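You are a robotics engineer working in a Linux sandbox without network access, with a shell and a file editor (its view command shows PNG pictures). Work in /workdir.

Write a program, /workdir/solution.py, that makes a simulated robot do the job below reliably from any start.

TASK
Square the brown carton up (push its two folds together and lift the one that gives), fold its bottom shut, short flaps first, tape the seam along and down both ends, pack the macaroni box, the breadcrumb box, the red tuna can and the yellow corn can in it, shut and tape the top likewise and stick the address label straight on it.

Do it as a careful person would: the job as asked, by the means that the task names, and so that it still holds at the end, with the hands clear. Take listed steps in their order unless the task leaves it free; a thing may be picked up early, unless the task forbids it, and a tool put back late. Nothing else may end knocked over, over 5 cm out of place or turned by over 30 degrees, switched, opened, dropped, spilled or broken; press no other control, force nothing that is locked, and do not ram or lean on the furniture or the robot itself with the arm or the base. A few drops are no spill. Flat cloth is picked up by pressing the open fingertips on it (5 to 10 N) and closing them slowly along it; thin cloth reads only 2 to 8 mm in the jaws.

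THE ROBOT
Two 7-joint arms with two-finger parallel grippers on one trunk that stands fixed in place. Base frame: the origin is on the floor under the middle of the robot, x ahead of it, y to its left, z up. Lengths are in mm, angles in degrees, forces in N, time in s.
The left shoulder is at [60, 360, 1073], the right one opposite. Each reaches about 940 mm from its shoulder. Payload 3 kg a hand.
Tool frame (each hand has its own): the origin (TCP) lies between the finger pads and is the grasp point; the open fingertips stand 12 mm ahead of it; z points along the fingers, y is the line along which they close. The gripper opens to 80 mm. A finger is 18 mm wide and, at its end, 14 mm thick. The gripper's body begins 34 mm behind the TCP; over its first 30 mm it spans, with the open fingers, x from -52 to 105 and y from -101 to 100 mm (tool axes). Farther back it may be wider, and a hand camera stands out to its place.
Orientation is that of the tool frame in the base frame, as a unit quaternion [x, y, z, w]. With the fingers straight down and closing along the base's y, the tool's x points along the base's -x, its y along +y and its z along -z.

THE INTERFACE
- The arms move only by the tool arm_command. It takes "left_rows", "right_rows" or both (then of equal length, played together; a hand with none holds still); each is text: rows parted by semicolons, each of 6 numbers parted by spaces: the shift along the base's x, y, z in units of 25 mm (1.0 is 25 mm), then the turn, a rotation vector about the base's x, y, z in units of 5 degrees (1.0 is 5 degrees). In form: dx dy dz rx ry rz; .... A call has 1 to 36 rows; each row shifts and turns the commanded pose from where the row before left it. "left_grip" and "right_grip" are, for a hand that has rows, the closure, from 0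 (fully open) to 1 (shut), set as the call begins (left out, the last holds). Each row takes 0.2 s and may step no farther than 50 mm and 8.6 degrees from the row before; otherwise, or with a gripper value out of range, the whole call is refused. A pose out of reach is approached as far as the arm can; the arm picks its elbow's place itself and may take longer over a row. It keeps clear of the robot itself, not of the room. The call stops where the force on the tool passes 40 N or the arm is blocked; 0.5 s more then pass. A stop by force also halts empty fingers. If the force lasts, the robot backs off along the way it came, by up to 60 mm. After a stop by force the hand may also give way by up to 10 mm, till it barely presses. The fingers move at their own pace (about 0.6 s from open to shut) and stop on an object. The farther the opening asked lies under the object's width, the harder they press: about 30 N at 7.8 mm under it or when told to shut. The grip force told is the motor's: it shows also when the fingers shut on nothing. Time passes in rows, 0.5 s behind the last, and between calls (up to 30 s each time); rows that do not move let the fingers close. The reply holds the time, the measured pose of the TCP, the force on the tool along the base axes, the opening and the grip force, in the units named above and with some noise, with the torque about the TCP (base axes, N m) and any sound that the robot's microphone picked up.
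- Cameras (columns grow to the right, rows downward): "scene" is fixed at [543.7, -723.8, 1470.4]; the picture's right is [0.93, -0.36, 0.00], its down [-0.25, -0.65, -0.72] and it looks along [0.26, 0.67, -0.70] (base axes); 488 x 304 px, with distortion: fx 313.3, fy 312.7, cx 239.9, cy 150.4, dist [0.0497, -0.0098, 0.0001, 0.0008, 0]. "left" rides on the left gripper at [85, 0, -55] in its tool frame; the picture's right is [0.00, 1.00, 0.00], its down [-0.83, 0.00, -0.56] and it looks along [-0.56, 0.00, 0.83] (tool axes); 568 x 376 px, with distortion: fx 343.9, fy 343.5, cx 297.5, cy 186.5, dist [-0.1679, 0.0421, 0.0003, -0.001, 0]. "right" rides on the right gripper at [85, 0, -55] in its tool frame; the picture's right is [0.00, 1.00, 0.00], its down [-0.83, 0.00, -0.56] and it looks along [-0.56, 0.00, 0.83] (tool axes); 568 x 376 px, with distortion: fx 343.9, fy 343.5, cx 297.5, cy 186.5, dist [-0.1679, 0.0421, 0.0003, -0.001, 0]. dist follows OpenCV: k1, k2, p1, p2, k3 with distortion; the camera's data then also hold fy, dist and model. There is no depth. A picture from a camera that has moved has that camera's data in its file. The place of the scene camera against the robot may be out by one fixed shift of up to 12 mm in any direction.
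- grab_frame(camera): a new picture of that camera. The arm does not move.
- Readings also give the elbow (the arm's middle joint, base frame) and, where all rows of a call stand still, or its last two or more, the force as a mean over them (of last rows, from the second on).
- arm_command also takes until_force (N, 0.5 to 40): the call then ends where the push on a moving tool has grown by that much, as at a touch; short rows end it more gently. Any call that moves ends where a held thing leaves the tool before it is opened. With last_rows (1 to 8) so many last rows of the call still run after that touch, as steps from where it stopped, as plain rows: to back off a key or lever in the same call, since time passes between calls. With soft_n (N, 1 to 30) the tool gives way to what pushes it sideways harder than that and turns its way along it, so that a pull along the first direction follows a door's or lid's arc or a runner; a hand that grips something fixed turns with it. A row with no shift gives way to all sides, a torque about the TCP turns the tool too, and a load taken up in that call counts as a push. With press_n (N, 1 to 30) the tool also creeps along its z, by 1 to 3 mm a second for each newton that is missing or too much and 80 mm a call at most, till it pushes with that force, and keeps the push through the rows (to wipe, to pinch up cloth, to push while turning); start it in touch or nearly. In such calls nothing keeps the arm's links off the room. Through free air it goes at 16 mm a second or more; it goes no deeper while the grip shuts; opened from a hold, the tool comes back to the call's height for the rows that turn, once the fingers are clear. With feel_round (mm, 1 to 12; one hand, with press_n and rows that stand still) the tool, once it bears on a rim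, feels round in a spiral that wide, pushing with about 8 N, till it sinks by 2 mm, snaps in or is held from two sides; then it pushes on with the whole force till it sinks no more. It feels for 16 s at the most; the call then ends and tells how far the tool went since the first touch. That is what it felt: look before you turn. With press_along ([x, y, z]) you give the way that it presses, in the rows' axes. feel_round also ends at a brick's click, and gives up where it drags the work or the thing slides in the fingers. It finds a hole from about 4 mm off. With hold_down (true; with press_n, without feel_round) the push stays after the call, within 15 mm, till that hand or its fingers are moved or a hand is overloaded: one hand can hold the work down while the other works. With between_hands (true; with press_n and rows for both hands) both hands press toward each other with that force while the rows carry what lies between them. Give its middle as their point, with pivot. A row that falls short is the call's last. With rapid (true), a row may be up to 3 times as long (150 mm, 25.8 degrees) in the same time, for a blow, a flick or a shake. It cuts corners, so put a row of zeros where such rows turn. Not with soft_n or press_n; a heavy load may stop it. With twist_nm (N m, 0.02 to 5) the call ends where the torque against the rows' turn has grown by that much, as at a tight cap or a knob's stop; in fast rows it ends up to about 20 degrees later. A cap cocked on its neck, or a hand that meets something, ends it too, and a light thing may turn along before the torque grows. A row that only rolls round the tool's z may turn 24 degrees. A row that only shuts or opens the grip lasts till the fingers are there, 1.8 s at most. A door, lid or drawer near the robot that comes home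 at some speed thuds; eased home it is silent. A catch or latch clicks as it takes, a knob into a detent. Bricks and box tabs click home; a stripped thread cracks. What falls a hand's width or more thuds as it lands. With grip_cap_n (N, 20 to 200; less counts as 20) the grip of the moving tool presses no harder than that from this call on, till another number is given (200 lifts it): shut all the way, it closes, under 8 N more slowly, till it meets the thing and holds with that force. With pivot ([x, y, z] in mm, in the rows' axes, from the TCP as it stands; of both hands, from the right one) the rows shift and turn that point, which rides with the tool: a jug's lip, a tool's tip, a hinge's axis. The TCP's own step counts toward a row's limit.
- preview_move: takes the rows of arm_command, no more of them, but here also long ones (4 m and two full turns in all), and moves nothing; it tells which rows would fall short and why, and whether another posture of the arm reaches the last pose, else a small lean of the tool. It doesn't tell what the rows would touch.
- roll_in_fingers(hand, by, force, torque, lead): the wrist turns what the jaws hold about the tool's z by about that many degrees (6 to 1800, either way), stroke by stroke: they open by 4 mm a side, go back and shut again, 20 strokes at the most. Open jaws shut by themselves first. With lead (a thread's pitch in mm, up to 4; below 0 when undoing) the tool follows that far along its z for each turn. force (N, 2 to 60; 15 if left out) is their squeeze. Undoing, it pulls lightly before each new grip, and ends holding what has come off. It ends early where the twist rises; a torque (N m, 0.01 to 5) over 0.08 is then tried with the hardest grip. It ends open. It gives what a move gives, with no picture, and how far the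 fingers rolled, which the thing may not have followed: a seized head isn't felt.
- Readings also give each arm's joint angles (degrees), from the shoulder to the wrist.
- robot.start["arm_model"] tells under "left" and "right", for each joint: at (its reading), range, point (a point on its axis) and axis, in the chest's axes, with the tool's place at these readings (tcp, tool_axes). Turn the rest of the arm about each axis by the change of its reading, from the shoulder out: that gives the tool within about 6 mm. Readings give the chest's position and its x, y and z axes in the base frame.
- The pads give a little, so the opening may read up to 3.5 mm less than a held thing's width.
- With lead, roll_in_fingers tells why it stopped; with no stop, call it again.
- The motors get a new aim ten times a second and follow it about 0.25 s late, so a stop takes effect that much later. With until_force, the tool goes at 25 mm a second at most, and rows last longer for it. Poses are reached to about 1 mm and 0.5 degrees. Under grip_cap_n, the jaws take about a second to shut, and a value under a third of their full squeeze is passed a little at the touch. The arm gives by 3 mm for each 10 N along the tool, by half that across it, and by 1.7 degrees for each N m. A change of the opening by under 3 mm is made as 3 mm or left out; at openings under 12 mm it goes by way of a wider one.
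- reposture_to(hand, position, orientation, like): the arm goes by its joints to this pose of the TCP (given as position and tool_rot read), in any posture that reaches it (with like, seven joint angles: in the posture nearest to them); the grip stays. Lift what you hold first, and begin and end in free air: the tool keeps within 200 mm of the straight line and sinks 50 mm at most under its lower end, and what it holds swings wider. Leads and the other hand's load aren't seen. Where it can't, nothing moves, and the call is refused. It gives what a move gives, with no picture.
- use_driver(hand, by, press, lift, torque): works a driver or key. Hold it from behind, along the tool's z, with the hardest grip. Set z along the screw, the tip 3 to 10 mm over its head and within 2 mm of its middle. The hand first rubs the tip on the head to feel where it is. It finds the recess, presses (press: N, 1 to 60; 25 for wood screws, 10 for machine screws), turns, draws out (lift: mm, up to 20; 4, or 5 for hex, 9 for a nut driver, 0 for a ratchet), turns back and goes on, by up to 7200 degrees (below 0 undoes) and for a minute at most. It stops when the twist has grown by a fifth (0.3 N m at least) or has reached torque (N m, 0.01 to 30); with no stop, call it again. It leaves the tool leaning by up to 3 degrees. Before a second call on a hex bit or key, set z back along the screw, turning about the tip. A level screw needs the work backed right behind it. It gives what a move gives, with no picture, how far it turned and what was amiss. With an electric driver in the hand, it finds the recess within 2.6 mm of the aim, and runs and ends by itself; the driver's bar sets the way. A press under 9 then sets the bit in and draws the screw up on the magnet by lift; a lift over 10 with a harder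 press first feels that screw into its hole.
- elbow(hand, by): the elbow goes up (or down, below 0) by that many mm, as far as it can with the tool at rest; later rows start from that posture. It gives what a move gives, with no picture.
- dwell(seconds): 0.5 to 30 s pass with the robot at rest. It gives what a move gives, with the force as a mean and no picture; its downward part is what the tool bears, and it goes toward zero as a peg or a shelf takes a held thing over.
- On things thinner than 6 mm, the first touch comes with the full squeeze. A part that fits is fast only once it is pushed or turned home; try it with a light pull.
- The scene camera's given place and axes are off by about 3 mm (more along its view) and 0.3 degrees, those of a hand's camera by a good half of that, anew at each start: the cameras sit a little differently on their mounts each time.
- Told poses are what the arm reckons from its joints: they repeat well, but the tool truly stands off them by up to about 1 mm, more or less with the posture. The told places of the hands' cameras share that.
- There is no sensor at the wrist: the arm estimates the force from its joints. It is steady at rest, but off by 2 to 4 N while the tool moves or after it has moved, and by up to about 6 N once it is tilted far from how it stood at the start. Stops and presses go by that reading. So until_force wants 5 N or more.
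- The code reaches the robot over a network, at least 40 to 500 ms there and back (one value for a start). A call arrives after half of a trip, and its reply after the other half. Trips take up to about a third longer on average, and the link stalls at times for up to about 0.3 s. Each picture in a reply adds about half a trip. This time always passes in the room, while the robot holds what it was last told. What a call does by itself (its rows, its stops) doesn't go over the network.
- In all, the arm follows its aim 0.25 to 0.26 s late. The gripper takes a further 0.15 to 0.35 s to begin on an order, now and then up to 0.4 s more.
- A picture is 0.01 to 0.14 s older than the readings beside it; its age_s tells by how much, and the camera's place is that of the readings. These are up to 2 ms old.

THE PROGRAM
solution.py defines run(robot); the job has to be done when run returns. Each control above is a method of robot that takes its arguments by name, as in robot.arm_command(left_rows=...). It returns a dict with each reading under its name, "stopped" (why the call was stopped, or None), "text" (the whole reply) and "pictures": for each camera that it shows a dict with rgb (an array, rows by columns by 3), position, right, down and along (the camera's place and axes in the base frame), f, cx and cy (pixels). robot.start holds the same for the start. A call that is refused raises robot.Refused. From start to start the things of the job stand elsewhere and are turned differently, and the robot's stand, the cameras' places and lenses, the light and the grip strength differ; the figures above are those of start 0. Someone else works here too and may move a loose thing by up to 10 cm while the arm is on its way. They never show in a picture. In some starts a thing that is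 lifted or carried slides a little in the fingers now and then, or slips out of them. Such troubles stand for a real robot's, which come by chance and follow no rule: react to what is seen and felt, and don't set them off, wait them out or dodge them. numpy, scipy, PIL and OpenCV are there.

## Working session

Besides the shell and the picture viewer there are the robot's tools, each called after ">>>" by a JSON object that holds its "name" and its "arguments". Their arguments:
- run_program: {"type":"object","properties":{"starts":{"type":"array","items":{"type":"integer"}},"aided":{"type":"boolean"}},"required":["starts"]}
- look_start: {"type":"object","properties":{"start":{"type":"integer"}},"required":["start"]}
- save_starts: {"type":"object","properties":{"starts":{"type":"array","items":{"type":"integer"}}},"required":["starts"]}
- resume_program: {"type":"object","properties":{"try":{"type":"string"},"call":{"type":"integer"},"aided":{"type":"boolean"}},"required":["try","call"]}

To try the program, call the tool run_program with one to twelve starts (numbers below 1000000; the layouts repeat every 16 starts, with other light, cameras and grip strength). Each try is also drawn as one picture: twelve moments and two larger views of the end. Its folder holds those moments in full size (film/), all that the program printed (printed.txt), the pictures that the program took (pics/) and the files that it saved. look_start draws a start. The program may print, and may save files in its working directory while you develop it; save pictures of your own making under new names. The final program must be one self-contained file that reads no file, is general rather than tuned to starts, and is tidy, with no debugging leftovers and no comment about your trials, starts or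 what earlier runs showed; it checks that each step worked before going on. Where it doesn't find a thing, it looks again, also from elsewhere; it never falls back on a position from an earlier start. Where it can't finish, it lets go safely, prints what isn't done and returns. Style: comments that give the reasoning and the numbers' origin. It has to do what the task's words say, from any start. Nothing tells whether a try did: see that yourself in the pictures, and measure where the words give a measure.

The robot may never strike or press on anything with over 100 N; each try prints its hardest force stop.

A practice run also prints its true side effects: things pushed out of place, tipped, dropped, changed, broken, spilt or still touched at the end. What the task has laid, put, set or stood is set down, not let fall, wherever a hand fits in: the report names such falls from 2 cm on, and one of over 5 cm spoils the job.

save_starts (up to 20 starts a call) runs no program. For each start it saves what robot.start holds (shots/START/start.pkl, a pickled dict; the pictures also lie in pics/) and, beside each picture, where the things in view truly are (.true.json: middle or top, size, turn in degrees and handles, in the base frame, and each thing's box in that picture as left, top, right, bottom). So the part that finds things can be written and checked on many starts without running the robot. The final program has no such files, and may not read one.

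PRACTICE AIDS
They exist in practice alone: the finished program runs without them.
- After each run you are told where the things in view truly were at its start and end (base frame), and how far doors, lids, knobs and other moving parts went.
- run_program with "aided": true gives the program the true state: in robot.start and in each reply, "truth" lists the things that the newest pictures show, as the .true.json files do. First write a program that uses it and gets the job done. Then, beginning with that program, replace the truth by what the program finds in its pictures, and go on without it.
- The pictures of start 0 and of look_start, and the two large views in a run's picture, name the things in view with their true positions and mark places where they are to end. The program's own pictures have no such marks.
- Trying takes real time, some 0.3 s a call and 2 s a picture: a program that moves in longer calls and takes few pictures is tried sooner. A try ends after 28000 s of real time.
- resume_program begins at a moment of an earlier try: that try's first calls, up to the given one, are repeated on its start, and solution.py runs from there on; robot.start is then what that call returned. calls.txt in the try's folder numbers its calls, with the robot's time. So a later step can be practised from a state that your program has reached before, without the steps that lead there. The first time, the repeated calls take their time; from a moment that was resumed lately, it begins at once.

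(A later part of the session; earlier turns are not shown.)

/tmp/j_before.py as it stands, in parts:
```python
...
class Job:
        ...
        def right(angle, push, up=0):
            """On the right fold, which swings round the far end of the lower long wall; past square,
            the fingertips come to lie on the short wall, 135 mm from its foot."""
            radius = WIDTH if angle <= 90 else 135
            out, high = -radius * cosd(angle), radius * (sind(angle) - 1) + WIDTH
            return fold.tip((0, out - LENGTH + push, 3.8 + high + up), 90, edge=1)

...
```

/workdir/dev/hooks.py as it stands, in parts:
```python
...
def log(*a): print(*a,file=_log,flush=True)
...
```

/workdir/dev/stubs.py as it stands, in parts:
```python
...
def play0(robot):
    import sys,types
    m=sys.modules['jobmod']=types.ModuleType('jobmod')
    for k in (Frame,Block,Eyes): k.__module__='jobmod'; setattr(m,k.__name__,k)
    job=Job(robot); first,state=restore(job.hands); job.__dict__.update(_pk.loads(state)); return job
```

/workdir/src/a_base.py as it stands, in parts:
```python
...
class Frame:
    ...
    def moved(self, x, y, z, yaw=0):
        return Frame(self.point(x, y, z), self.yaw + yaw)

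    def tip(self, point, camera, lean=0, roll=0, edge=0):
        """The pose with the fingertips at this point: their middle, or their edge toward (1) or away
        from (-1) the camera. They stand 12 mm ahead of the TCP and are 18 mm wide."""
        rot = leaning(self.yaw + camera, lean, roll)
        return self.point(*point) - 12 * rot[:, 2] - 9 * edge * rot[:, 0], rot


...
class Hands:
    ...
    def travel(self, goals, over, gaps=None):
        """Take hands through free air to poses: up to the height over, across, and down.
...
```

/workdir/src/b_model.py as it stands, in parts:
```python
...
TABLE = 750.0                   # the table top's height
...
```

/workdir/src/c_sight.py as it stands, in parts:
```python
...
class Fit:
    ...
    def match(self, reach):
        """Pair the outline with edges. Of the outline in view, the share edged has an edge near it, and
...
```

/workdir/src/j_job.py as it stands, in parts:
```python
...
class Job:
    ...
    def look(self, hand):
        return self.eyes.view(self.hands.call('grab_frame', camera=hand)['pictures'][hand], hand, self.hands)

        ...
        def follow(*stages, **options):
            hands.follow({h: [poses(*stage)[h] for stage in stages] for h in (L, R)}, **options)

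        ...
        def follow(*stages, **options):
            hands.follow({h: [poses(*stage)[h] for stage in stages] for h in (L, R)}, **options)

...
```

>>> {"name": "resume_program", "arguments": {"try": "063_start102", "call": 121, "aided": true}}

```text
start 102: the program ran to its end; ended at 362 s after 30 calls; force stops 0; side effects: kit carton back bottom is still touched; kit carton front bottom is still touched; picture: runs/068_start102/film.png
truly, at the start (base frame, mm): brown carton middle [661.0, -131.0, 752.0], turned -73.0 degrees; macaroni box middle [926.0, -165.0, 770.0], turned 75.0 degrees; brown carton inside top [618.0, -144.0, 828.0], turned -73.0 degrees; breadcrumb box middle [920.0, -310.0, 767.0], turned 9.0 degrees; red tuna can middle [783.0, 64.0, 769.0], turned -161.0 degrees; yellow corn can middle [700.0, 169.0, 771.0], turned -120.0 degrees; address label middle [888.0, 78.0, 825.0], turned -92.0 degrees; brown carton back bottom flap middle [619.0, -300.0, 761.0], turned to 0.0 degrees (shut 90.0, open 0.0); brown carton left wall middle [651.0, -97.0, 758.0], turned to 2.0 degrees (shut 90.0, open 0.0); brown carton left top flap middle [732.0, -73.0, 758.0], turned to 0.0 degrees (shut 90.0, open 0.0); brown carton left bottom flap middle [570.0, -122.0, 758.0], turned to 0.0 degrees (shut 90.0, open 0.0); brown carton front bottom flap middle [576.0, -156.0, 752.0], turned to 0.0 degrees (shut 90.0, open 0.0); brown carton front top flap middle [746.0, -106.0, 752.0], turned to 0.0 degrees (shut 90.0, open 0.0); brown carton back wall middle [704.0, -275.0, 761.0], turned to 178.0 degrees (shut 90.0, open 0.0); label feeder middle [914.0, 77.0, 787.0], turned -92.0 degrees; brown carton back top flap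 middle [789.0, -249.0, 761.0], turned to 0.0 degrees (shut 90.0, open 0.0)
truly, at the end (base frame, mm): brown carton middle [665.0, -217.0, 876.0], turned 0.0 degrees; macaroni box middle [829.0, -279.0, 804.0], turned 93.0 degrees; brown carton inside top [664.0, -140.0, 921.0], turned 0.0 degrees; breadcrumb box middle [828.0, -277.0, 767.0], turned 90.0 degrees; red tuna can middle [783.0, 64.0, 769.0], turned -161.0 degrees; yellow corn can middle [700.0, 169.0, 771.0], turned -120.0 degrees; address label middle [888.0, 78.0, 825.0], turned -92.0 degrees; brown carton left bottom flap middle [594.0, -142.0, 923.0], turned to 90.0 degrees (shut 90.0, open 0.0); brown carton left wall middle [556.0, -141.0, 876.0], turned to 87.4 degrees (shut 90.0, open 0.0); brown carton front bottom flap middle [665.0, -179.0, 927.0], turned to 90.3 degrees (shut 90.0, open 0.0); brown carton back bottom flap middle [671.0, -101.0, 927.0], turned to 90.3 degrees (shut 90.0, open 0.0); brown carton back wall middle [671.0, -63.0, 876.0], turned to 92.6 degrees (shut 90.0, open 0.0); brown carton right bottom flap middle [741.0, -138.0, 923.0], turned to 90.0 degrees (shut 90.0, open 0.0); brown carton left top flap middle [556.0, -140.0, 791.0], turned to 0.0 degrees (shut 90.0, open 0.0); brown carton front top flap middle [665.0, -215.0, 788.0], turned to 2.3 degrees (shut 90.0, open 0.0); brown carton back top flap middle [671.0, -64.0, 788.0], turned to 1.0 degrees (shut 90.0, open 0.0)
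truly, parts that move: brown carton back bottom flap turns from 90 (shut) to 0 (open) degrees: 0 at the start, -61.7 to 90.3 on the way, 90.3 at the end; brown carton left wall turns from 90 (shut) to 0 (open) degrees: 2 at the start, 2 to 87.7 on the way, 87.4 at the end; brown carton left top flap turns from 90 (shut) to 0 (open) degrees: 0 at the start, 0 to 0 on the way, 0 at the end; brown carton left bottom flap turns from 90 (shut) to 0 (open) degrees: 0 at the start, 0 to 100.3 on the way, 90 at the end; brown carton front bottom flap turns from 90 (shut) to 0 (open) degrees: 0 at the start, -63.4 to 90.3 on the way, 90.3 at the end; brown carton front top flap turns from 90 (shut) to 0 (open) degrees: 0 at the start, 0 to 3.7 on the way, 2.3 at the end; brown carton back wall turns from 90 (shut) to 0 (open) degrees: 178 at the start, 92.3 to 178 on the way, 92.6 at the end; brown carton back top flap turns from 90 (shut) to 0 (open) degrees: 0 at the start, -0.1 to 1.5 on the way, 1 at the end
```

```bash
cd /workdir && dev/t 068 20 | head -8; grep -n "SEE\|STEP\|lift_fold\|shift_goo\|slide" runs/063_start104/log.txt | sed -e 's/ T [-0-9. ]*g/ g/; s/ q [-0-9 ]*//' | cut -c1-150 | tail -42
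```

```text
#132 t326 r shut_long:1368 e0.7/0.1 667.7 -141.8 929.7 F 0.2 0.4 3.0 g79.9
   TRUTH back b -33; brown carton [664, -210, 876] y0 t90; front b -34; left b 100; right b 100
#134 t332 l shut_long:1369 e3.4/0.2 623.0 -94.7 968.6 F 0.4 0.5 6.9 g79.6
   TRUTH back b 54; brown carton [665, -218, 876] y0 t90; front b -34; left b 100; right b 100
#136 t335 r shut_long:1370 e0.8/0.2 667.2 -167.1 1061.5 F 0.5 1.2 0.8 g79.6
   TRUTH back b 55; brown carton [665, -218, 876] y0 t90; front b -34; left b 86; right b 89
#138 t338 l shut_long:1371 e5.1/0.1 622.5 -108.2 941.5 F 0.1 -0.9 8.9 g79.6
   TRUTH back b 90; brown carton [665, -217, 876] y0 t90; front b -34; left b 90; right b 90
84:SEE goods brea [ 882.5 -184.2  750. ] y9.9  q0.98/1.00/56 ERR [ 0.5 -2.2  0. ] 0.9
85:SEE goods tuna [640.5 161.3 750. ] y84.3  q1.00/1.00/41 ERR [-3.5  0.3  0. ] 0.0
86:SEE goods corn [581.3 232.8 750. ] y73.2  q1.00/1.00/55 ERR [-2.7 -0.2  0. ] 0.0
87:SEE gun  [ 717.8 -399.3  779. ] y6.1 [37.1] q0.89/0.99/168 ERR [-0.2 -1.3  0. ] 0.1
88:SEE label  NOT did not see the label
95:SEE flat  [669.  -75.2 750. ] y-0.8  q0.99/1.00/904 
96:SEE goods maca [911.6 -88.9 750. ] y-6.1  q0.99/1.00/144 ERR [-1.4 -0.9  0. ] -0.1
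97:SEE goods brea [ 881.5 -183.4  750. ] y8.1  q0.98/1.00/114 ERR [-0.5 -1.4  0. ] -0.9
98:SEE goods tuna [641.1 161.2 750. ] y79.5  q1.00/1.00/95 ERR [-2.9  0.2  0. ] 0.0
99:SEE goods corn [581.5 232.8 750. ] y73.9  q0.97/1.00/102 ERR [-2.5 -0.2  0. ] 0.0
100:SEE gun  [ 717.9 -399.4  779. ] y6.5 [36.6] q0.87/1.00/341 
101:SEE label  [699.5 219.7 825. ] y15.8  q0.77/1.00/112 ERR [-1.7  0.4  0. ] -0.2
106:SEE goods brea [ 883.6 -182.6  750. ] y8.0  q0.85/1.00/116 ERR [ 1.6 -0.6  0. ] -1.0
111:#49 t95 r shift_goo:1029 e1.7/0.4 827.6 -193.1 804.6 F -1.1 0.1 -1.2 g49.3
112:#50 t97 r shift_goo:1029 e0.3/0.3 826.5 -191.7 780.1 F -2.2 -0.1 4.1 g49.3
113:#51 t98 r shift_goo:1029 e0.4/0.4 826.4 -191.6 780.1 F -1.4 0.0 2.2 g64.3
114:#52 t100 r shift_goo:1031 e0.5/0.4 832.9 -206.3 847.7 F -0.4 -1.3 -0.5 g64.3
121:SEE flat  [669.1 -75.4 750. ] y-0.9  q0.94/1.00/524 ERR [-0.5  0.5  0. ] 0.1
122:SEE goods maca [912.  -90.1 750. ] y-6.6  q1.00/1.00/70 ERR [-1.  -2.1  0. ] -0.6
123:SEE goods brea [ 827.5 -190.3  750. ] y89.9  q0.99/1.00/71 ERR [ 1.5 -0.3  0. ] -1.1
124:SEE goods tuna [641.1 161.3 750. ] y84.5  q1.00/1.00/41 ERR [-2.9  0.3  0. ] 0.0
125:SEE goods corn [582.1 232.7 750. ] y75.2  q1.00/1.00/55 ERR [-1.9 -0.3  0. ] 0.0
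126:SEE gun  [ 717.9 -399.4  779. ] y6.1 [37.] q0.90/0.98/168 ERR [-0.1 -1.4  0. ] 0.1
127:SEE label  [699.6 219.3 825. ] y16.0  q0.94/1.00/49 ERR [-1.6  0.   0. ] -0.0
132:SEE goods maca [915.5 -88.5 750. ] y-6.1  q1.00/1.00/138 ERR [ 2.5 -0.5  0. ] -0.1
137:#63 t127 r shift_goo:1029 e1.6/0.3 827.2 -213.7 841.4 F 0.5 -0.8 -1.1 g52.6
138:#64 t128 r shift_goo:1029 e0.5/0.3 827.9 -212.4 816.0 F -1.4 0.5 1.9 g52.6
139:#65 t130 r shift_goo:1029 e0.7/0.2 827.7 -212.4 815.1 F 0.1 -0.5 1.3 g67.7
140:#66 t131 r shift_goo:1031 e1.2/0.3 827.2 -252.9 872.0 F 0.6 -1.1 -0.3 g67.7
147:SEE flat  [669.1 -75.3 750. ] y-0.9  q0.95/1.00/521 
148:SEE goods maca [ 827.3 -192.8  784. ] y90.8  q1.00/1.00/84 ERR [-0.7 -0.8  0. ] 0.8
149:SEE goods tuna [640.7 161.2 750. ] y84.9  q1.00/1.00/41 ERR [-3.3  0.2  0. ] 0.0
150:SEE goods corn [581.8 232.7 750. ] y91.8  q1.00/1.00/55 ERR [-2.2 -0.3  0. ] 0.0
151:SEE gun  [ 717.9 -399.2  779. ] y6.2 [37.] q0.90/0.99/167 ERR [-0.1 -1.2  0. ] 0.2
152:SEE label  [699.3 219.3 825. ] y15.9  q0.94/1.00/49 ERR [-1.9  0.   0. ] -0.1
154:STEP 1 square the carton up
155:#70 t140 l lift_fold:1212 e1.6/0.2 665.3 127.1 822.5 F -1.8 -0.8 -1.3 g48.0
156:#70 t140 r lift_fold:1212 e1.4/0.4 665.2 -275.8 830.0 F -1.0 -1.8 -0.1 g47.7
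157:#71 t141 l lift_fold:1213 e33.8/0.1 664.4 126.0 800.7 F -0.4 -0.6 2.5 g48.3stopped in row 2 (left hand): the force on the tool passed its limit at
158:#71 t141 r lift_fold:1213 e32.7/0.5 666.1 -274.7 807.7 F 0.8 1.0 -1.1 g47.7stopped in row 2 (left hand): the force on the tool passed its limit at
164:    if self.lift_fold():
166:  File "solution.py", line 1213, in lift_fold
```

```bash
cd /workdir && grep -n "SEE.*\(tuna\|corn\|flat\)\|shift_goo" runs/063_start104/log.txt | sed -e 's/ T [-0-9. ]*g/ g/; s/ q [-0-9 ]*//' | cut -c1-120 | head -24; echo; grep -n "SEE\|STEP\|lift_fold" runs/063_start105/log.txt | sed -e 's/ T [-0-9. ]*g/ g/; s/ q [-0-9 ]*//' | cut -c1-150 | tail -16
```

```text
8:SEE flat  [ 699.2 -122.6  750. ] y-4.5  q0.95/1.00/550 
11:SEE goods tuna [646.3 136.6 750. ] y2.6  q1.00/1.00/41 ERR [-2.7 -0.4  0. ] 0.0
12:SEE goods corn [912.6 127.2 750. ] y11.8  q1.00/1.00/50 ERR [-2.4  0.2  0. ] 0.0
19:SEE goods tuna [648.9 137.1 750. ] y16.9  q1.00/1.00/86 ERR [-0.1  0.1  0. ] 0.0
24:#10 t18 l shift_goo:1029 e1.2/0.4 644.2 164.0 806.4 F -1.7 0.4 -1.0 g54.4
25:#11 t19 l shift_goo:1029 e0.6/0.5 643.9 163.5 782.4 F -2.2 1.0 -0.5 g54.4
26:#12 t21 l shift_goo:1029 e0.2/0.5 643.9 163.1 781.8 F -1.9 0.7 -0.6 g69.4
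27:#13 t22 l shift_goo:1031 e1.2/0.5 643.1 163.1 851.2 F -0.9 -0.1 -2.3 g69.4
34:SEE flat  [ 698.7 -122.4  750. ] y-4.5  q0.95/1.00/553 
37:SEE goods tuna [640.6 161.3 750. ] y84.8  q1.00/1.00/41 ERR [-3.4  0.3  0. ] 0.0
38:SEE goods corn [911.8 126.9 750. ] y18.9  q1.00/1.00/50 ERR [-3.2 -0.1  0. ] 0.0
45:SEE goods corn [915.6 126.3 750. ] y19.7  q1.00/1.00/96 ERR [ 0.6 -0.7  0. ] 0.0
50:#23 t44 l shift_goo:1029 e1.2/0.3 582.8 229.3 807.7 F -1.3 1.2 -2.0 g54.2
51:#24 t46 l shift_goo:1029 e0.4/0.2 584.3 229.2 782.5 F 0.4 2.5 -2.2 g54.2
52:#25 t47 l shift_goo:1029 e0.4/0.2 584.3 229.2 782.5 F 0.5 2.5 -1.0 g69.3
53:#26 t48 l shift_goo:1031 e1.0/0.3 583.6 189.2 839.2 F 0.3 1.4 -3.2 g69.3
60:SEE flat  [ 698.8 -122.7  750. ] y-4.5  q0.95/1.00/559 
63:SEE goods tuna [640.7 161.3 750. ] y84.9  q1.00/1.00/41 ERR [-3.3  0.3  0. ] 0.0
64:SEE goods corn [581.6 232.6 750. ] y68.7  q1.00/1.00/54 ERR [-2.4 -0.4  0. ] 0.0
71:SEE flat  [ 698.5 -125.1  750. ] y-4.5  q0.96/1.00/377 
82:SEE flat  [668.8 -75.2 750. ] y-0.8  q0.99/1.00/519 
85:SEE goods tuna [640.5 161.3 750. ] y84.3  q1.00/1.00/41 ERR [-3.5  0.3  0. ] 0.0
86:SEE goods corn [581.3 232.8 750. ] y73.2  q1.00/1.00/55 ERR [-2.7 -0.2  0. ] 0.0
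95:SEE flat  [669.  -75.2 750. ] y-0.8  q0.99/1.00/904 

285:SEE flat  [ 668.5 -252.5  750. ] y-2.3  q0.93/1.00/367 ERR [-1.9 -2.5  0. ] -0.3
296:SEE flat  [ 668.9 -252.   750. ] y-2.3  q0.91/1.00/550 ERR [ 0.5 -2.   0. ] -0.3
297:SEE goods maca [ 825.6 -341.7  784. ] y90.6  q1.00/1.00/104 ERR [-0.4 -1.7  0. ] -0.4
298:SEE goods tuna [734.9  42.8 750. ] y69.8  q0.98/1.00/50 ERR [-0.1 -2.2  0. ] 0.0
299:SEE goods corn [657.7  80.6 750. ] y-24.2  q1.00/1.00/40 ERR [-0.3 -3.4  0. ] 0.0
300:SEE gun  [ 657.3 -586.7  779. ] y11.1 [37.8] q0.99/0.99/110 ERR [0.3 1.3 0. ] 0.1
301:SEE label  [850.3  68.2 825. ] y11.1  q1.00/1.00/62 ERR [ 1.3 -2.9  0. ] 0.1
303:STEP 1 square the carton up
304:#133 t208 l lift_fold:1212 e1.0/0.3 669.3 -51.0 823.7 F 0.0 -0.2 1.1 g48.1
305:#133 t208 r lift_fold:1212 e0.5/0.3 660.7 -452.8 831.5 F 1.6 -0.1 1.7 g47.8
306:#134 t210 l lift_fold:1213 e0.7/0.4 668.2 -50.6 766.9 F 2.1 0.1 1.8 g48.1
307:#134 t210 r lift_fold:1213 e0.4/0.3 660.7 -452.5 774.8 F 2.1 2.0 -0.2 g47.8
308:#135 t211 l lift_fold:1215 e16.8/0.4 669.6 -54.8 764.1 F 0.2 1.5 1.1 g48.1stopped in row 4 (left hand): the force on the tool passed its limit at 
309:#135 t211 r lift_fold:1215 e15.2/0.2 661.0 -446.9 771.5 F 1.3 0.7 -0.6 g47.8stopped in row 4 (left hand): the force on the tool passed its limit a
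315:    if self.lift_fold():
317:  File "solution.py", line 1215, in lift_fold
```

View /workdir/runs/063_start105/film.png

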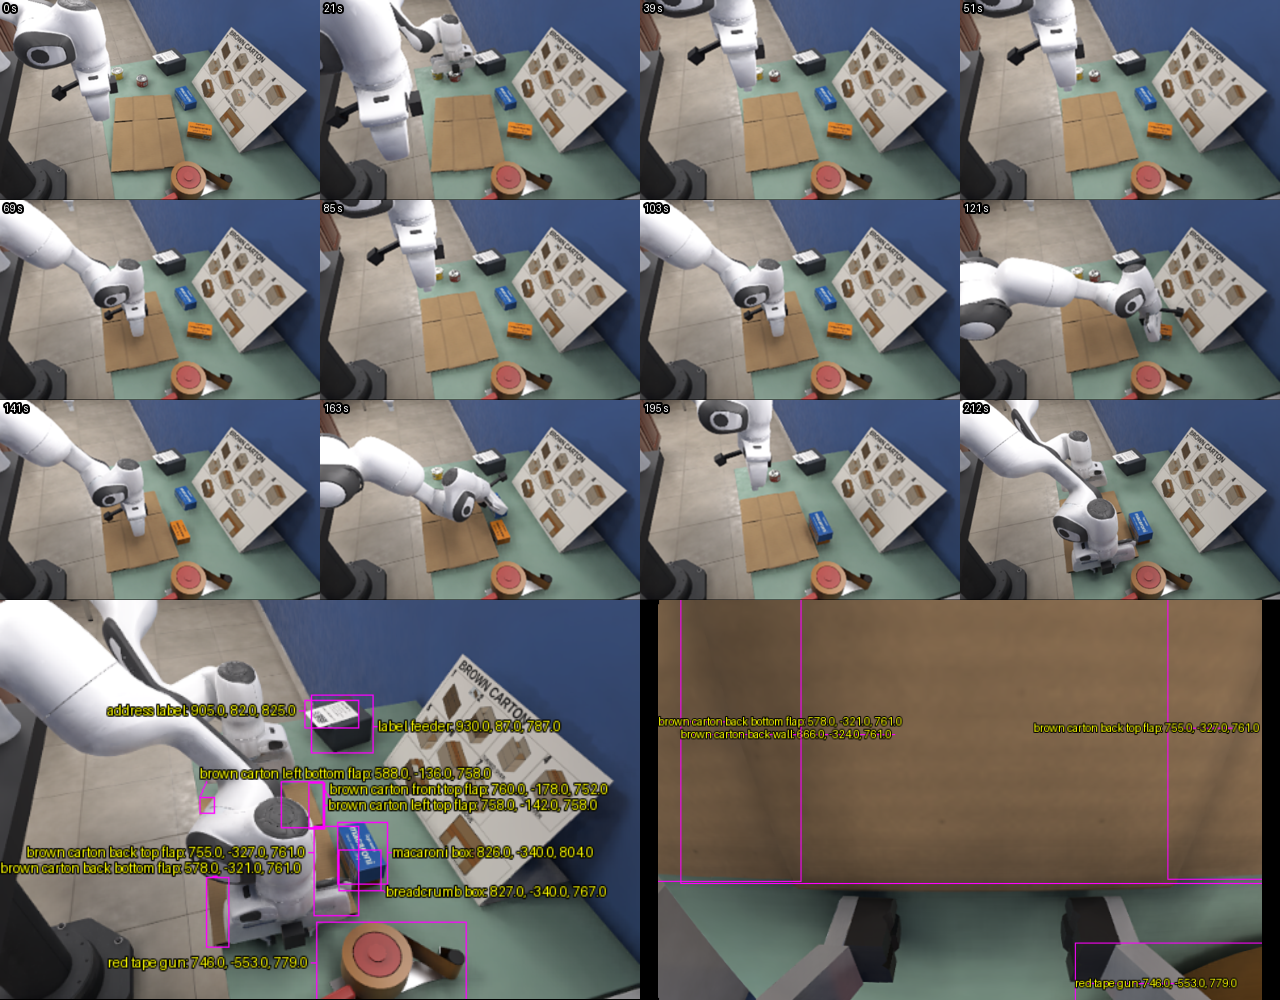

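```bash
cd /workdir && sed -n '304,309p' runs/063_start105/log.txt | cut -c1-520; grep "SEE flat\|slide_fla" runs/063_start105/log.txt | sed -e 's/ T [-0-9. ]*g/ g/; s/ q [-0-9 ]*//' | cut -c1-110 | head -48; grep -h "lift_fold:1215" runs/063_start1*/log.txt | grep " l " | sed -e 's/ T [-0-9. ]*g/ g/; s/ q [-0-9 ]*//' | cut -c1-100
```

```text
#133 t208 l lift_fold:1212 e1.0/0.3 669.3 -51.0 823.7 F 0.0 -0.2 1.1 T -0.02 -0.04 -0.21 g48.1 q 11 55 31 77 -30 54 -43 
#133 t208 r lift_fold:1212 e0.5/0.3 660.7 -452.8 831.5 F 1.6 -0.1 1.7 T 0.10 0.24 -0.07 g47.8 q 30 39 -41 112 38 42 58 
#134 t210 l lift_fold:1213 e0.7/0.4 668.2 -50.6 766.9 F 2.1 0.1 1.8 T 0.16 0.02 -0.17 g48.1 q 11 61 30 76 -33 50 -42 
#134 t210 r lift_fold:1213 e0.4/0.3 660.7 -452.5 774.8 F 2.1 2.0 -0.2 T -0.17 0.23 -0.04 g47.8 q 27 45 -36 110 42 38 56 
#135 t211 l lift_fold:1215 e16.8/0.4 669.6 -54.8 764.1 F 0.2 1.5 1.1 T -0.08 -0.05 -0.12 g48.1 q 12 62 30 74 -33 50 -43 stopped in row 4 (left hand): the force on the tool passed its limit at 40 N (the readings are from after the stop); the commanded pose is now the measured one
#135 t211 r lift_fold:1215 e15.2/0.2 661.0 -446.9 771.5 F 1.3 0.7 -0.6 T -0.13 0.21 0.02 g47.8 q 27 46 -35 110 42 37 57 stopped in row 4 (left hand): the force on the tool passed its limit at 40 N (the readings are from after the stop); the commanded pose is now the measured one
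SEE flat  [ 709.2 -275.7  750. ] y-11.2  q0.99/1.00/506 ERR [ 0.5 -2.   0. ] -0.2
SEE flat  [ 708.7 -275.8  750. ] y-11.1  q1.00/1.00/516 ERR [-0.  -2.1  0. ] -0.1
SEE flat  [ 707.6 -275.8  750. ] y-11.0  q0.99/1.00/371 ERR [-1.1 -2.2  0. ] -0.0
#19 t32 r slide_fla:1167 e1.3/0.1 707.2 -276.0 793.2 F 0.8 0.5 0.7 g79.9
#20 t34 r slide_fla:1168 e13.0/0.1 707.3 -275.7 775.0 F 0.8 -0.6 1.7 g79.9stopped in row 1 (right hand): UF
#21 t36 r slide_fla:1171 e5.0/0.3 668.4 -253.5 774.6 F 0.4 -5.2 8.5 g79.9
#22 t36 r slide_fla:1173 e1.2/0.4 666.6 -251.7 798.9 F 0.3 -0.2 -0.9 g79.9
SEE flat  [ 673.8 -255.9  750. ] y-4.7  q0.96/1.00/536 ERR [-0.6 -2.2  0. ] 0.3
SEE flat  [ 673.5 -255.7  750. ] y-4.8  q0.99/1.00/370 ERR [-1. -2.  0.] 0.2
#28 t44 r slide_fla:1167 e1.0/0.5 673.9 -255.3 792.8 F 1.6 -0.8 1.1 g79.9
#29 t46 r slide_fla:1168 e12.9/0.2 673.8 -255.9 774.9 F 0.4 -0.2 -1.7 g79.9stopped in row 1 (right hand): UF
#30 t47 r slide_fla:1171 e5.3/0.5 668.8 -252.8 774.8 F 1.7 -3.9 9.4 g79.9
#31 t48 r slide_fla:1173 e0.9/0.4 666.4 -251.7 799.3 F 1.7 1.0 -1.4 g79.9
SEE flat  [ 671.8 -253.4  750. ] y-3.8  q0.96/1.00/541 ERR [ 0.  -2.6  0. ] 0.2
SEE flat  [ 670.7 -253.5  750. ] y-3.9  q0.98/1.00/364 ERR [-1.  -2.6  0. ] 0.1
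#37 t56 r slide_fla:1167 e1.2/0.4 670.9 -254.4 792.8 F -1.7 -0.2 -0.3 g79.9
#38 t57 r slide_fla:1168 e13.1/0.1 671.1 -253.8 775.1 F -0.4 -1.1 -0.1 g79.9stopped in row 1 (right hand): UF
#39 t58 r slide_fla:1171 e5.1/0.3 668.6 -252.9 774.9 F 1.6 -2.6 11.3 g79.9
#40 t59 r slide_fla:1173 e1.6/0.3 666.2 -252.9 799.0 F 0.3 -0.7 -2.0 g79.9
SEE flat  [ 671.2 -253.   750. ] y-3.6  q0.96/1.00/547 ERR [-0.9 -2.1  0. ] -0.6
SEE flat  [ 669.9 -253.   750. ] y-3.5  q0.99/1.00/364 ERR [-2.2 -2.1  0. ] -0.5
#46 t67 r slide_fla:1167 e0.4/0.3 669.9 -253.3 792.1 F 2.0 -1.3 -1.9 g79.9
#47 t68 r slide_fla:1168 e12.9/0.1 670.1 -253.1 774.9 F 1.6 -0.1 0.5 g79.9stopped in row 1 (right hand): UF
#48 t70 r slide_fla:1171 e5.2/0.5 668.9 -252.2 774.7 F 1.5 -1.4 6.3 g79.9
#49 t71 r slide_fla:1173 e0.5/0.4 666.7 -252.0 799.5 F 0.4 1.0 -3.1 g79.9
SEE flat  [ 670.3 -252.8  750. ] y-3.3  q0.95/1.00/538 ERR [ 0.2 -1.9  0. ] -0.3
SEE flat  [ 669.3 -252.8  750. ] y-3.2  q0.97/1.00/371 ERR [-0.8 -1.9  0. ] -0.2
#55 t78 r slide_fla:1167 e0.5/0.4 669.5 -252.7 792.4 F 1.3 0.5 0.3 g79.9
#56 t80 r slide_fla:1168 e13.1/0.2 669.9 -253.1 775.1 F 1.6 0.5 1.2 g79.9stopped in row 1 (right hand): UF
#57 t81 r slide_fla:1171 e4.6/0.7 668.1 -252.4 774.6 F 2.8 -1.4 8.2 g79.9
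#58 t82 r slide_fla:1173 e0.9/0.4 666.4 -252.8 800.0 F 0.7 1.7 -1.3 g79.9
SEE flat  [ 669.7 -252.6  750. ] y-3.1  q0.96/1.00/542 ERR [-0.4 -1.7  0. ] -0.1
SEE flat  [ 668.7 -252.6  750. ] y-3.1  q0.98/1.00/371 ERR [-1.3 -1.7  0. ] -0.1
#64 t90 r slide_fla:1167 e0.8/0.5 668.5 -253.2 792.5 F 1.1 0.8 0.0 g79.9
#65 t92 r slide_fla:1168 e12.9/0.0 669.6 -252.8 774.9 F 0.6 0.2 -1.1 g79.9stopped in row 1 (right hand): UF
#66 t93 r slide_fla:1171 e5.2/0.3 667.7 -252.5 775.0 F 3.5 0.7 8.7 g79.9
#67 t94 r slide_fla:1173 e1.3/0.2 666.1 -252.5 799.0 F -0.2 1.1 -1.7 g79.9
SEE flat  [ 669.9 -252.6  750. ] y-2.9  q0.95/1.00/551 ERR [ 0.8 -1.7  0. ] 0.1
SEE flat  [ 668.7 -252.5  750. ] y-2.9  q0.98/1.00/372 ERR [-0.3 -1.6  0. ] 0.1
#73 t102 r slide_fla:1167 e0.5/0.5 668.3 -252.7 791.8 F 1.1 0.0 -1.0 g79.9
#74 t103 r slide_fla:1168 e13.0/0.4 668.9 -252.5 775.0 F 1.0 -1.2 0.6 g79.9stopped in row 1 (right hand): UF
#75 t104 r slide_fla:1171 e5.0/0.9 668.5 -252.2 774.8 F -1.3 1.0 8.4 g79.9
#76 t105 r slide_fla:1173 e0.6/0.3 666.7 -252.3 799.5 F 2.8 -0.1 -0.5 g79.9
SEE flat  [ 670.  -252.4  750. ] y-2.5  q0.95/1.00/548 ERR [-0.3 -2.4  0. ] -0.5
SEE flat  [ 669.8 -252.5  750. ] y-2.6  q0.92/1.00/551 ERR [-0.6 -2.6  0. ] -0.6
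SEE flat  [ 668.6 -252.4  750. ] y-2.3  q0.93/1.00/370 ERR [-1.8 -2.4  0. ] -0.3
#95 t138 r slide_fla:1167 e0.6/0.1 669.0 -252.7 792.3 F -0.8 -0.2 0.8 g79.9
#96 t140 r slide_fla:1168 e12.9/0.1 669.1 -252.8 774.9 F -0.4 0.3 -2.7 g79.9stopped in row 1 (right hand): UF
#77 t153 l lift_fold:1215 e11.8/0.9 661.0 -155.0 763.6 F -3.7 25.0 6.1 g48.2
#63 t128 l lift_fold:1215 e13.1/1.0 665.4 -103.4 762.7 F -2.9 25.8 4.4 g47.1
#78 t157 l lift_fold:1215 e13.6/0.9 656.0 -1.0 762.3 F -3.4 27.1 5.0 g48.3
#75 t149 l lift_fold:1215 e13.0/1.0 665.9 -137.1 761.9 F -4.8 28.9 9.5 g47.9
#135 t211 l lift_fold:1215 e16.8/0.4 669.6 -54.8 764.1 F 0.2 1.5 1.1 g48.1stopped in row 4 (left han
#86 t163 l lift_fold:1215 e13.2/0.8 662.2 -53.8 762.7 F -3.6 27.1 6.2 g48.1
#42 t85 l lift_fold:1215 e12.9/1.2 662.8 -3.8 762.6 F -3.0 25.5 4.2 g48.0
#81 t164 l lift_fold:1215 e12.4/1.1 660.4 -155.0 762.9 F -3.4 27.0 5.6 g47.4
#72 t144 l lift_fold:1215 e13.2/0.9 660.8 -26.9 762.7 F -1.9 26.3 4.8 g47.8
#63 t118 l lift_fold:1215 e12.0/1.1 666.5 -104.3 762.0 F -6.7 28.3 9.6 g47.2
#115 t196 l lift_fold:1215 e13.0/0.8 664.8 -107.6 762.7 F -3.4 29.5 5.8 g48.0
```

```bash
cd /workdir && for d in runs/063_start1*; do python3 - $d <<'EOF'
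import sys,re
L=open(sys.argv[1]+'/log.txt').read().split('\n'); out=[]; last=None; pend=None
for l in L:
    m=re.match(r'SEE flat +\[(.*?)\] y(\S+)',l)
    if m:
        cur=([float(x) for x in m.group(1).split()][:2],float(m.group(2)))
        if pend: out.append('%.1f>%.1f(d%.0f)'%(pend[1],cur[1],((pend[0][0]-cur[0][0])**2+(pend[0][1]-cur[0][1])**2)**.5)); pend=None
        last=cur
    if 'slide_fla:1171' in l: pend=last
print(sys.argv[1][-3:],' '.join(out))
EOF
done; cat > dev/k2.py <<'EOF'
def run(robot):
    job=play0(robot); hands=job.hands; self=job; right=job.on_right_fold
    self.fold = self.flat.moved(0, 185, 0)
    def left(push, up=0):
        return self.fold.tip((-8, -push, 1.1 + up), 90, -1.5, edge=-1)
    hands.travel({L: left(-7, 60), R: right(2, -7, -60)}, TABLE + 150, gaps={L: 48, R: 48})
    hands.follow({L: [left(-7, 4)], R: [right(2, -7, -4)]})
    hands.follow({L: [left(-7)], R: [right(2, -7)]})
    job.look(L)
    for p in (-3.5,0,3.5,7,14):
        hands.follow({L: [left(p)], R: [right(2, p)]}, step=4)
    job.look(L)
EOF
dev/b k2.py 63_105 s1
```

```text
100 -0.0>0.1(d72) 0.3>-0.1(d5)
101 -0.1>-0.3(d52)
102 16.7>11.8(d12) 11.9>5.1(d5) 5.2>4.4(d1) 4.4>2.2(d2)
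103 -1.8>0.2(d74)
104 -4.5>-0.8(d58)
105 -11.0>-4.7(d39) -4.8>-3.8(d3) -3.9>-3.6(d1) -3.5>-3.3(d0) -3.2>-3.1(d0) -3.1>-2.9(d1) -2.9>-2.5(d1) -2.3>-2.5(d1) -2.3>-2.3(d1)
106 -0.1>0.3(d50) 0.5>0.2(d3)
107 0.0>0.2(d53)
108 19.0>4.3(d66) 4.3>1.3(d4)
109 -5.3>0.8(d68)
110 -0.2>-0.2(d50)
111 -14.9>-7.7(d24) -7.8>-6.1(d1) -6.2>-3.2(d2) -3.3>-2.5(d1) -2.4>-1.6(d1)
063_start105 MARK s1 call 132 real 233
```

>>> {"name": "resume_program", "arguments": {"try": "063_start105", "call": 132, "aided": true}}

```text
start 105: the program crashed; ended at 213 s after 6 calls; force stops 1, the hardest at 40 N; side effects: none; picture: runs/069_start105/film.png
truly, at the start (base frame, mm): macaroni box middle [915.0, -171.0, 770.0], turned -85.0 degrees; brown carton inside top [679.0, -191.0, 828.0], turned -101.0 degrees; breadcrumb box middle [902.0, -356.0, 767.0], turned -27.0 degrees; red tuna can middle [761.0, -2.0, 769.0], turned -95.0 degrees; yellow corn can middle [658.0, 84.0, 771.0], turned -166.0 degrees; address label middle [905.0, 82.0, 825.0], turned -79.0 degrees; brown carton back bottom flap middle [608.0, -330.0, 761.0], turned to 0.0 degrees (shut 90.0, open 0.0); brown carton right bottom flap middle [605.0, -365.0, 754.0], turned to -0.0 degrees (shut 90.0, open 0.0); brown carton back wall middle [695.0, -347.0, 761.0], turned to 178.0 degrees (shut 90.0, open 0.0); brown carton right wall middle [688.0, -382.0, 754.0], turned to 2.0 degrees (shut 90.0, open 0.0); brown carton front bottom flap middle [636.0, -183.0, 752.0], turned to 0.0 degrees (shut 90.0, open 0.0); brown carton back top flap middle [782.0, -364.0, 761.0], turned to 0.0 degrees (shut 90.0, open 0.0); brown carton left bottom flap middle [646.0, -149.0, 758.0], turned to 0.0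 degrees (shut 90.0, open 0.0); brown carton left wall middle [730.0, -165.0, 758.0], turned to 2.0 degrees (shut 90.0, open 0.0); red tape gun middle [746.0, -553.0, 779.0], turned 11.0 degrees; brown carton front top flap middle [810.0, -217.0, 752.0], turned to 0.0 degrees (shut 90.0, open 0.0)
truly, at the end (base frame, mm): brown carton middle [671.0, -175.0, 752.0], turned -92.0 degrees; macaroni box middle [826.0, -340.0, 804.0], turned -89.0 degrees; breadcrumb box middle [827.0, -340.0, 767.0], turned -90.0 degrees; red tuna can middle [735.0, 45.0, 769.0], turned -80.0 degrees; address label middle [905.0, 82.0, 825.0], turned -79.0 degrees; brown carton left wall middle [673.0, -140.0, 758.0], turned to 2.0 degrees (shut 90.0, open 0.0); brown carton left bottom flap middle [588.0, -137.0, 758.0], turned to 0.0 degrees (shut 90.0, open 0.0); brown carton back wall middle [666.0, -325.0, 761.0], turned to 178.0 degrees (shut 90.0, open 0.0); brown carton left top flap middle [758.0, -143.0, 758.0], turned to 0.0 degrees (shut 90.0, open 0.0); red tape gun middle [746.0, -553.0, 779.0], turned 11.0 degrees; brown carton front bottom flap middle [583.0, -172.0, 752.0], turned to 0.1 degrees (shut 90.0, open 0.0); brown carton back bottom flap middle [577.0, -322.0, 761.0], turned to 0.0 degrees (shut 90.0, open 0.0); brown carton back top flap middle [755.0, -328.0, 761.0], turned to 0.0 degrees (shut 90.0, open 0.0); brown carton front top flap middle [760.0, -178.0, 752.0], turned to 0.1 degrees (shut 90.0, open 0.0); label feeder middle [930.0, 87.0, 787.0], turned -79.0 degrees
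truly, parts that move: brown carton back bottom flap turns from 90 (shut) to 0 (open) degrees: 0 at the start, 0 to 0 on the way, 0 at the end; brown carton right bottom flap turns from 90 (shut) to 0 (open) degrees: -0 at the start, -0 to -0 on the way, -0 at the end; brown carton back wall turns from 90 (shut) to 0 (open) degrees: 178 at the start, 178 to 178 on the way, 178 at the end; brown carton right wall turns from 90 (shut) to 0 (open) degrees: 2 at the start, 2 to 2 on the way, 2 at the end; brown carton front bottom flap turns from 90 (shut) to 0 (open) degrees: 0 at the start, 0 to 0.1 on the way, 0.1 at the end; brown carton back top flap turns from 90 (shut) to 0 (open) degrees: 0 at the start, 0 to 0 on the way, 0 at the end; brown carton left bottom flap turns from 90 (shut) to 0 (open) degrees: 0 at the start, 0 to 0 on the way, 0 at the end; brown carton left wall turns from 90 (shut) to 0 (open) degrees: 2 at the start, 2 to 2 on the way, 2 at the end
Traceback (most recent call last):
  File "solution.py", line 1832, in run
    hands.follow({L: [left(p)], R: [right(2, p)]}, step=4)
    ~~~~~~~~~~~~^^^^^^^^^^^^^^^^^^^^^^^^^^^^^^^^^^^^^^^^^^
  File "solution.py", line 1729, in _fo
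    try: return _f(s,ways,**k)
                ~~^^^^^^^^^^^^
  File "solution.py", line 218, in follow
    raise Stopped(reply['stopped'] or 'a pose was out of reach')
<run_path>.Stopped: stopped in row 1 (left hand): the force on the tool passed its limit at 40 N (the readings are from after the stop); the commanded pose is now the measured one
```

```bash
cd /workdir && W=200 dev/t 069; ls runs/069_start105/pics
```

```text
#133 t208 l run:1827 e2.3/0.3 669.1 -51.8 824.7 F 1.2 -0.2 0.8 g48.1
#133 t208 r run:1827 e0.9/0.4 660.5 -453.2 831.7 F -0.7 -0.9 1.7 g47.8
#134 t210 l run:1828 e1.5/0.5 669.4 -49.7 765.7 F 0.5 1.4 1.3 g48.1
#134 t210 r run:1828 e0.9/0.2 660.8 -451.9 774.6 F 2.4 0.8 -0.4 g47.8
#135 t210 l run:1829 e1.6/0.4 669.3 -49.5 764.1 F -2.4 2.7 7.5 g47.8
#135 t210 r run:1829 e0.9/0.3 660.8 -452.1 770.4 F 2.0 0.8 -0.6 g47.8
   TRUTH back b 0; brown carton [671, -175, 752] y-92 t0; front b 0; left b 0; right b -0; 
#137 t211 l run:1832 e3.8/0.3 670.0 -50.7 764.2 F 0.9 6.7 7.3 g48.1
#137 t211 r run:1832 e0.9/0.3 661.8 -448.7 771.0 F 0.8 0.4 -1.2 g47.8
#138 t212 l run:1832 e3.8/0.3 669.3 -54.0 764.3 F -0.1 1.1 1.8 g47.8stopped in row 1 (left hand): the force on the tool passed its limit at 40 N (the readings are from after the stop); the commanded p
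#138 t212 r run:1832 e0.7/0.3 660.9 -446.4 771.2 F 0.9 -0.1 0.7 g47.8stopped in row 1 (left hand): the force on the tool passed its limit at 40 N (the readings are from after the stop); the commanded 
161_right.json
161_right.png
166_left.json
166_left.png
```

```bash
cd /workdir && for d in runs/063_start1*; do n=$(grep -n "bend_past" $d/log.txt | sed -n 5p | cut -d: -f1); [ -n "$n" ] && echo -n "${d: -3} " && sed -n "${n}p" $d/log.txt | sed -e 's/ T [-0-9. ]*g/ g/; s/ q [-0-9 ]*//' | cut -c1-135 && grep "SEE tube" $d/log.txt | cut -c1-100; done; grep "bend_past" runs/063_start101/log.txt | cut -c1-200; grep "SEE flat" runs/063_start101/log.txt | tail -1
```

```text
100 #85 t178 r bend_past:1241 e8.4/0.3 665.4 -294.0 863.6 F -2.2 -11.4 14.1 g48.4
SEE tube  [ 666.2 -265.8  906.8] y0.8 [-2.1] q0.94/0.98/433 ERR [-1.8  0.7  0. ] 89.8
101 #71 t153 r bend_past:1241 e11.1/0.2 670.5 -247.0 864.9 F -2.4 -2.4 1.0 g48.0stopped in row 21 (right hand): the force on the tool passe
102 #86 t184 r bend_past:1241 e10.1/0.3 668.2 -155.5 864.4 F -1.8 -12.1 16.4 g48.3
SEE tube  [ 667.3 -128.3  906.8] y3.1 [-2.3] q0.97/0.98/436 ERR [-0.7 -1.8  0. ] -89.9
103 #83 t175 r bend_past:1241 e8.8/0.1 672.7 -277.5 863.7 F -1.2 -12.0 16.9 g48.5
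SEE tube  [ 669.9 -248.7  906.8] y0.9 [-2.6] q0.95/0.98/436 ERR [-2.1 -0.2  0. ] 89.9
106 #94 t188 r bend_past:1241 e8.9/0.3 669.8 -198.2 863.7 F -3.7 -13.9 16.7 g48.4
SEE tube  [ 668.7 -173.   906.8] y0.8 [-1.6] q0.90/0.98/431 ERR [-1.3 -1.   0. ] 89.8
107 #50 t110 r bend_past:1241 e10.3/0.1 671.1 -150.5 864.6 F -6.1 -14.2 19.1 g48.8
SEE tube  [ 670.7 -125.2  906.8] y0.9 [-1.8] q0.96/0.98/427 ERR [-0.3 -1.2  0. ] 89.9
108 #89 t189 r bend_past:1241 e9.2/0.4 668.5 -295.4 863.9 F -1.5 -12.2 17.2 g48.5
SEE tube  [ 667.6 -267.6  906.8] y2.2 [-1.9] q0.97/0.98/448 ERR [-0.4 -0.6  0. ] -89.8
109 #80 t169 r bend_past:1241 e9.8/0.2 669.9 -198.0 864.8 F -3.1 -12.6 15.8 g47.8
SEE tube  [ 670.8 -171.3  906.8] y1.3 [-2.1] q0.96/0.98/429 ERR [-0.2 -0.8  0. ] -89.7
110 #71 t143 r bend_past:1241 e8.5/0.3 672.9 -243.9 863.8 F -5.3 -12.7 14.8 g48.2
SEE tube  [ 673.5 -216.   906.8] y0.6 [-2.2] q0.94/0.98/442 ERR [-0.5  1.   0. ] 89.6
111 #123 t221 r bend_past:1241 e10.0/0.1 668.7 -249.0 864.6 F -6.0 -12.9 18.8 g48.6
SEE tube  [ 667.  -219.7  906.8] y0.3 [-2.4] q0.96/0.98/439 ERR [-1.   1.8  0. ] -89.7
#68 t145 l bend_past:1238 e1.2/0.3 507.3 -260.0 772.2 F -1.1 -2.9 -0.1 T -0.07 0.15 0.47 g59.6 q 93 71 -44 83 -42 25 118 
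#68 t145 r bend_past:1238 e0.6/0.2 668.2 -494.6 792.1 F -0.1 0.9 0.5 T -0.33 -0.10 0.02 g48.0 q -13 36 0 110 0 32 78 
#69 t147 l bend_past:1239 e1.2/0.3 551.8 -260.0 769.4 F -1.8 -2.1 -0.2 T -0.04 0.23 0.28 g59.6 q 90 77 -48 76 -31 22 109 
#70 t148 l bend_past:1240 e5.9/0.2 552.4 -260.8 767.2 F -1.1 -0.5 13.2 T 0.13 0.14 0.45 g60.1 q 91 79 -50 76 -27 22 107 
#71 t153 r bend_past:1241 e11.1/0.2 670.5 -247.0 864.9 F -2.4 -2.4 1.0 T 0.12 -0.25 0.03 g48.0 q 5 28 5 111 -3 40 103 stopped in row 21 (right hand): the force on the tool passed its limit at 40 N (th
    self.bend_past_square(seconds)
  File "solution.py", line 1241, in bend_past_square
SEE flat  [ 669.5 -296.5  750. ] y-0.3  q0.94/1.00/527 ERR [-0.5 -1.5  0. ] -0.3
```

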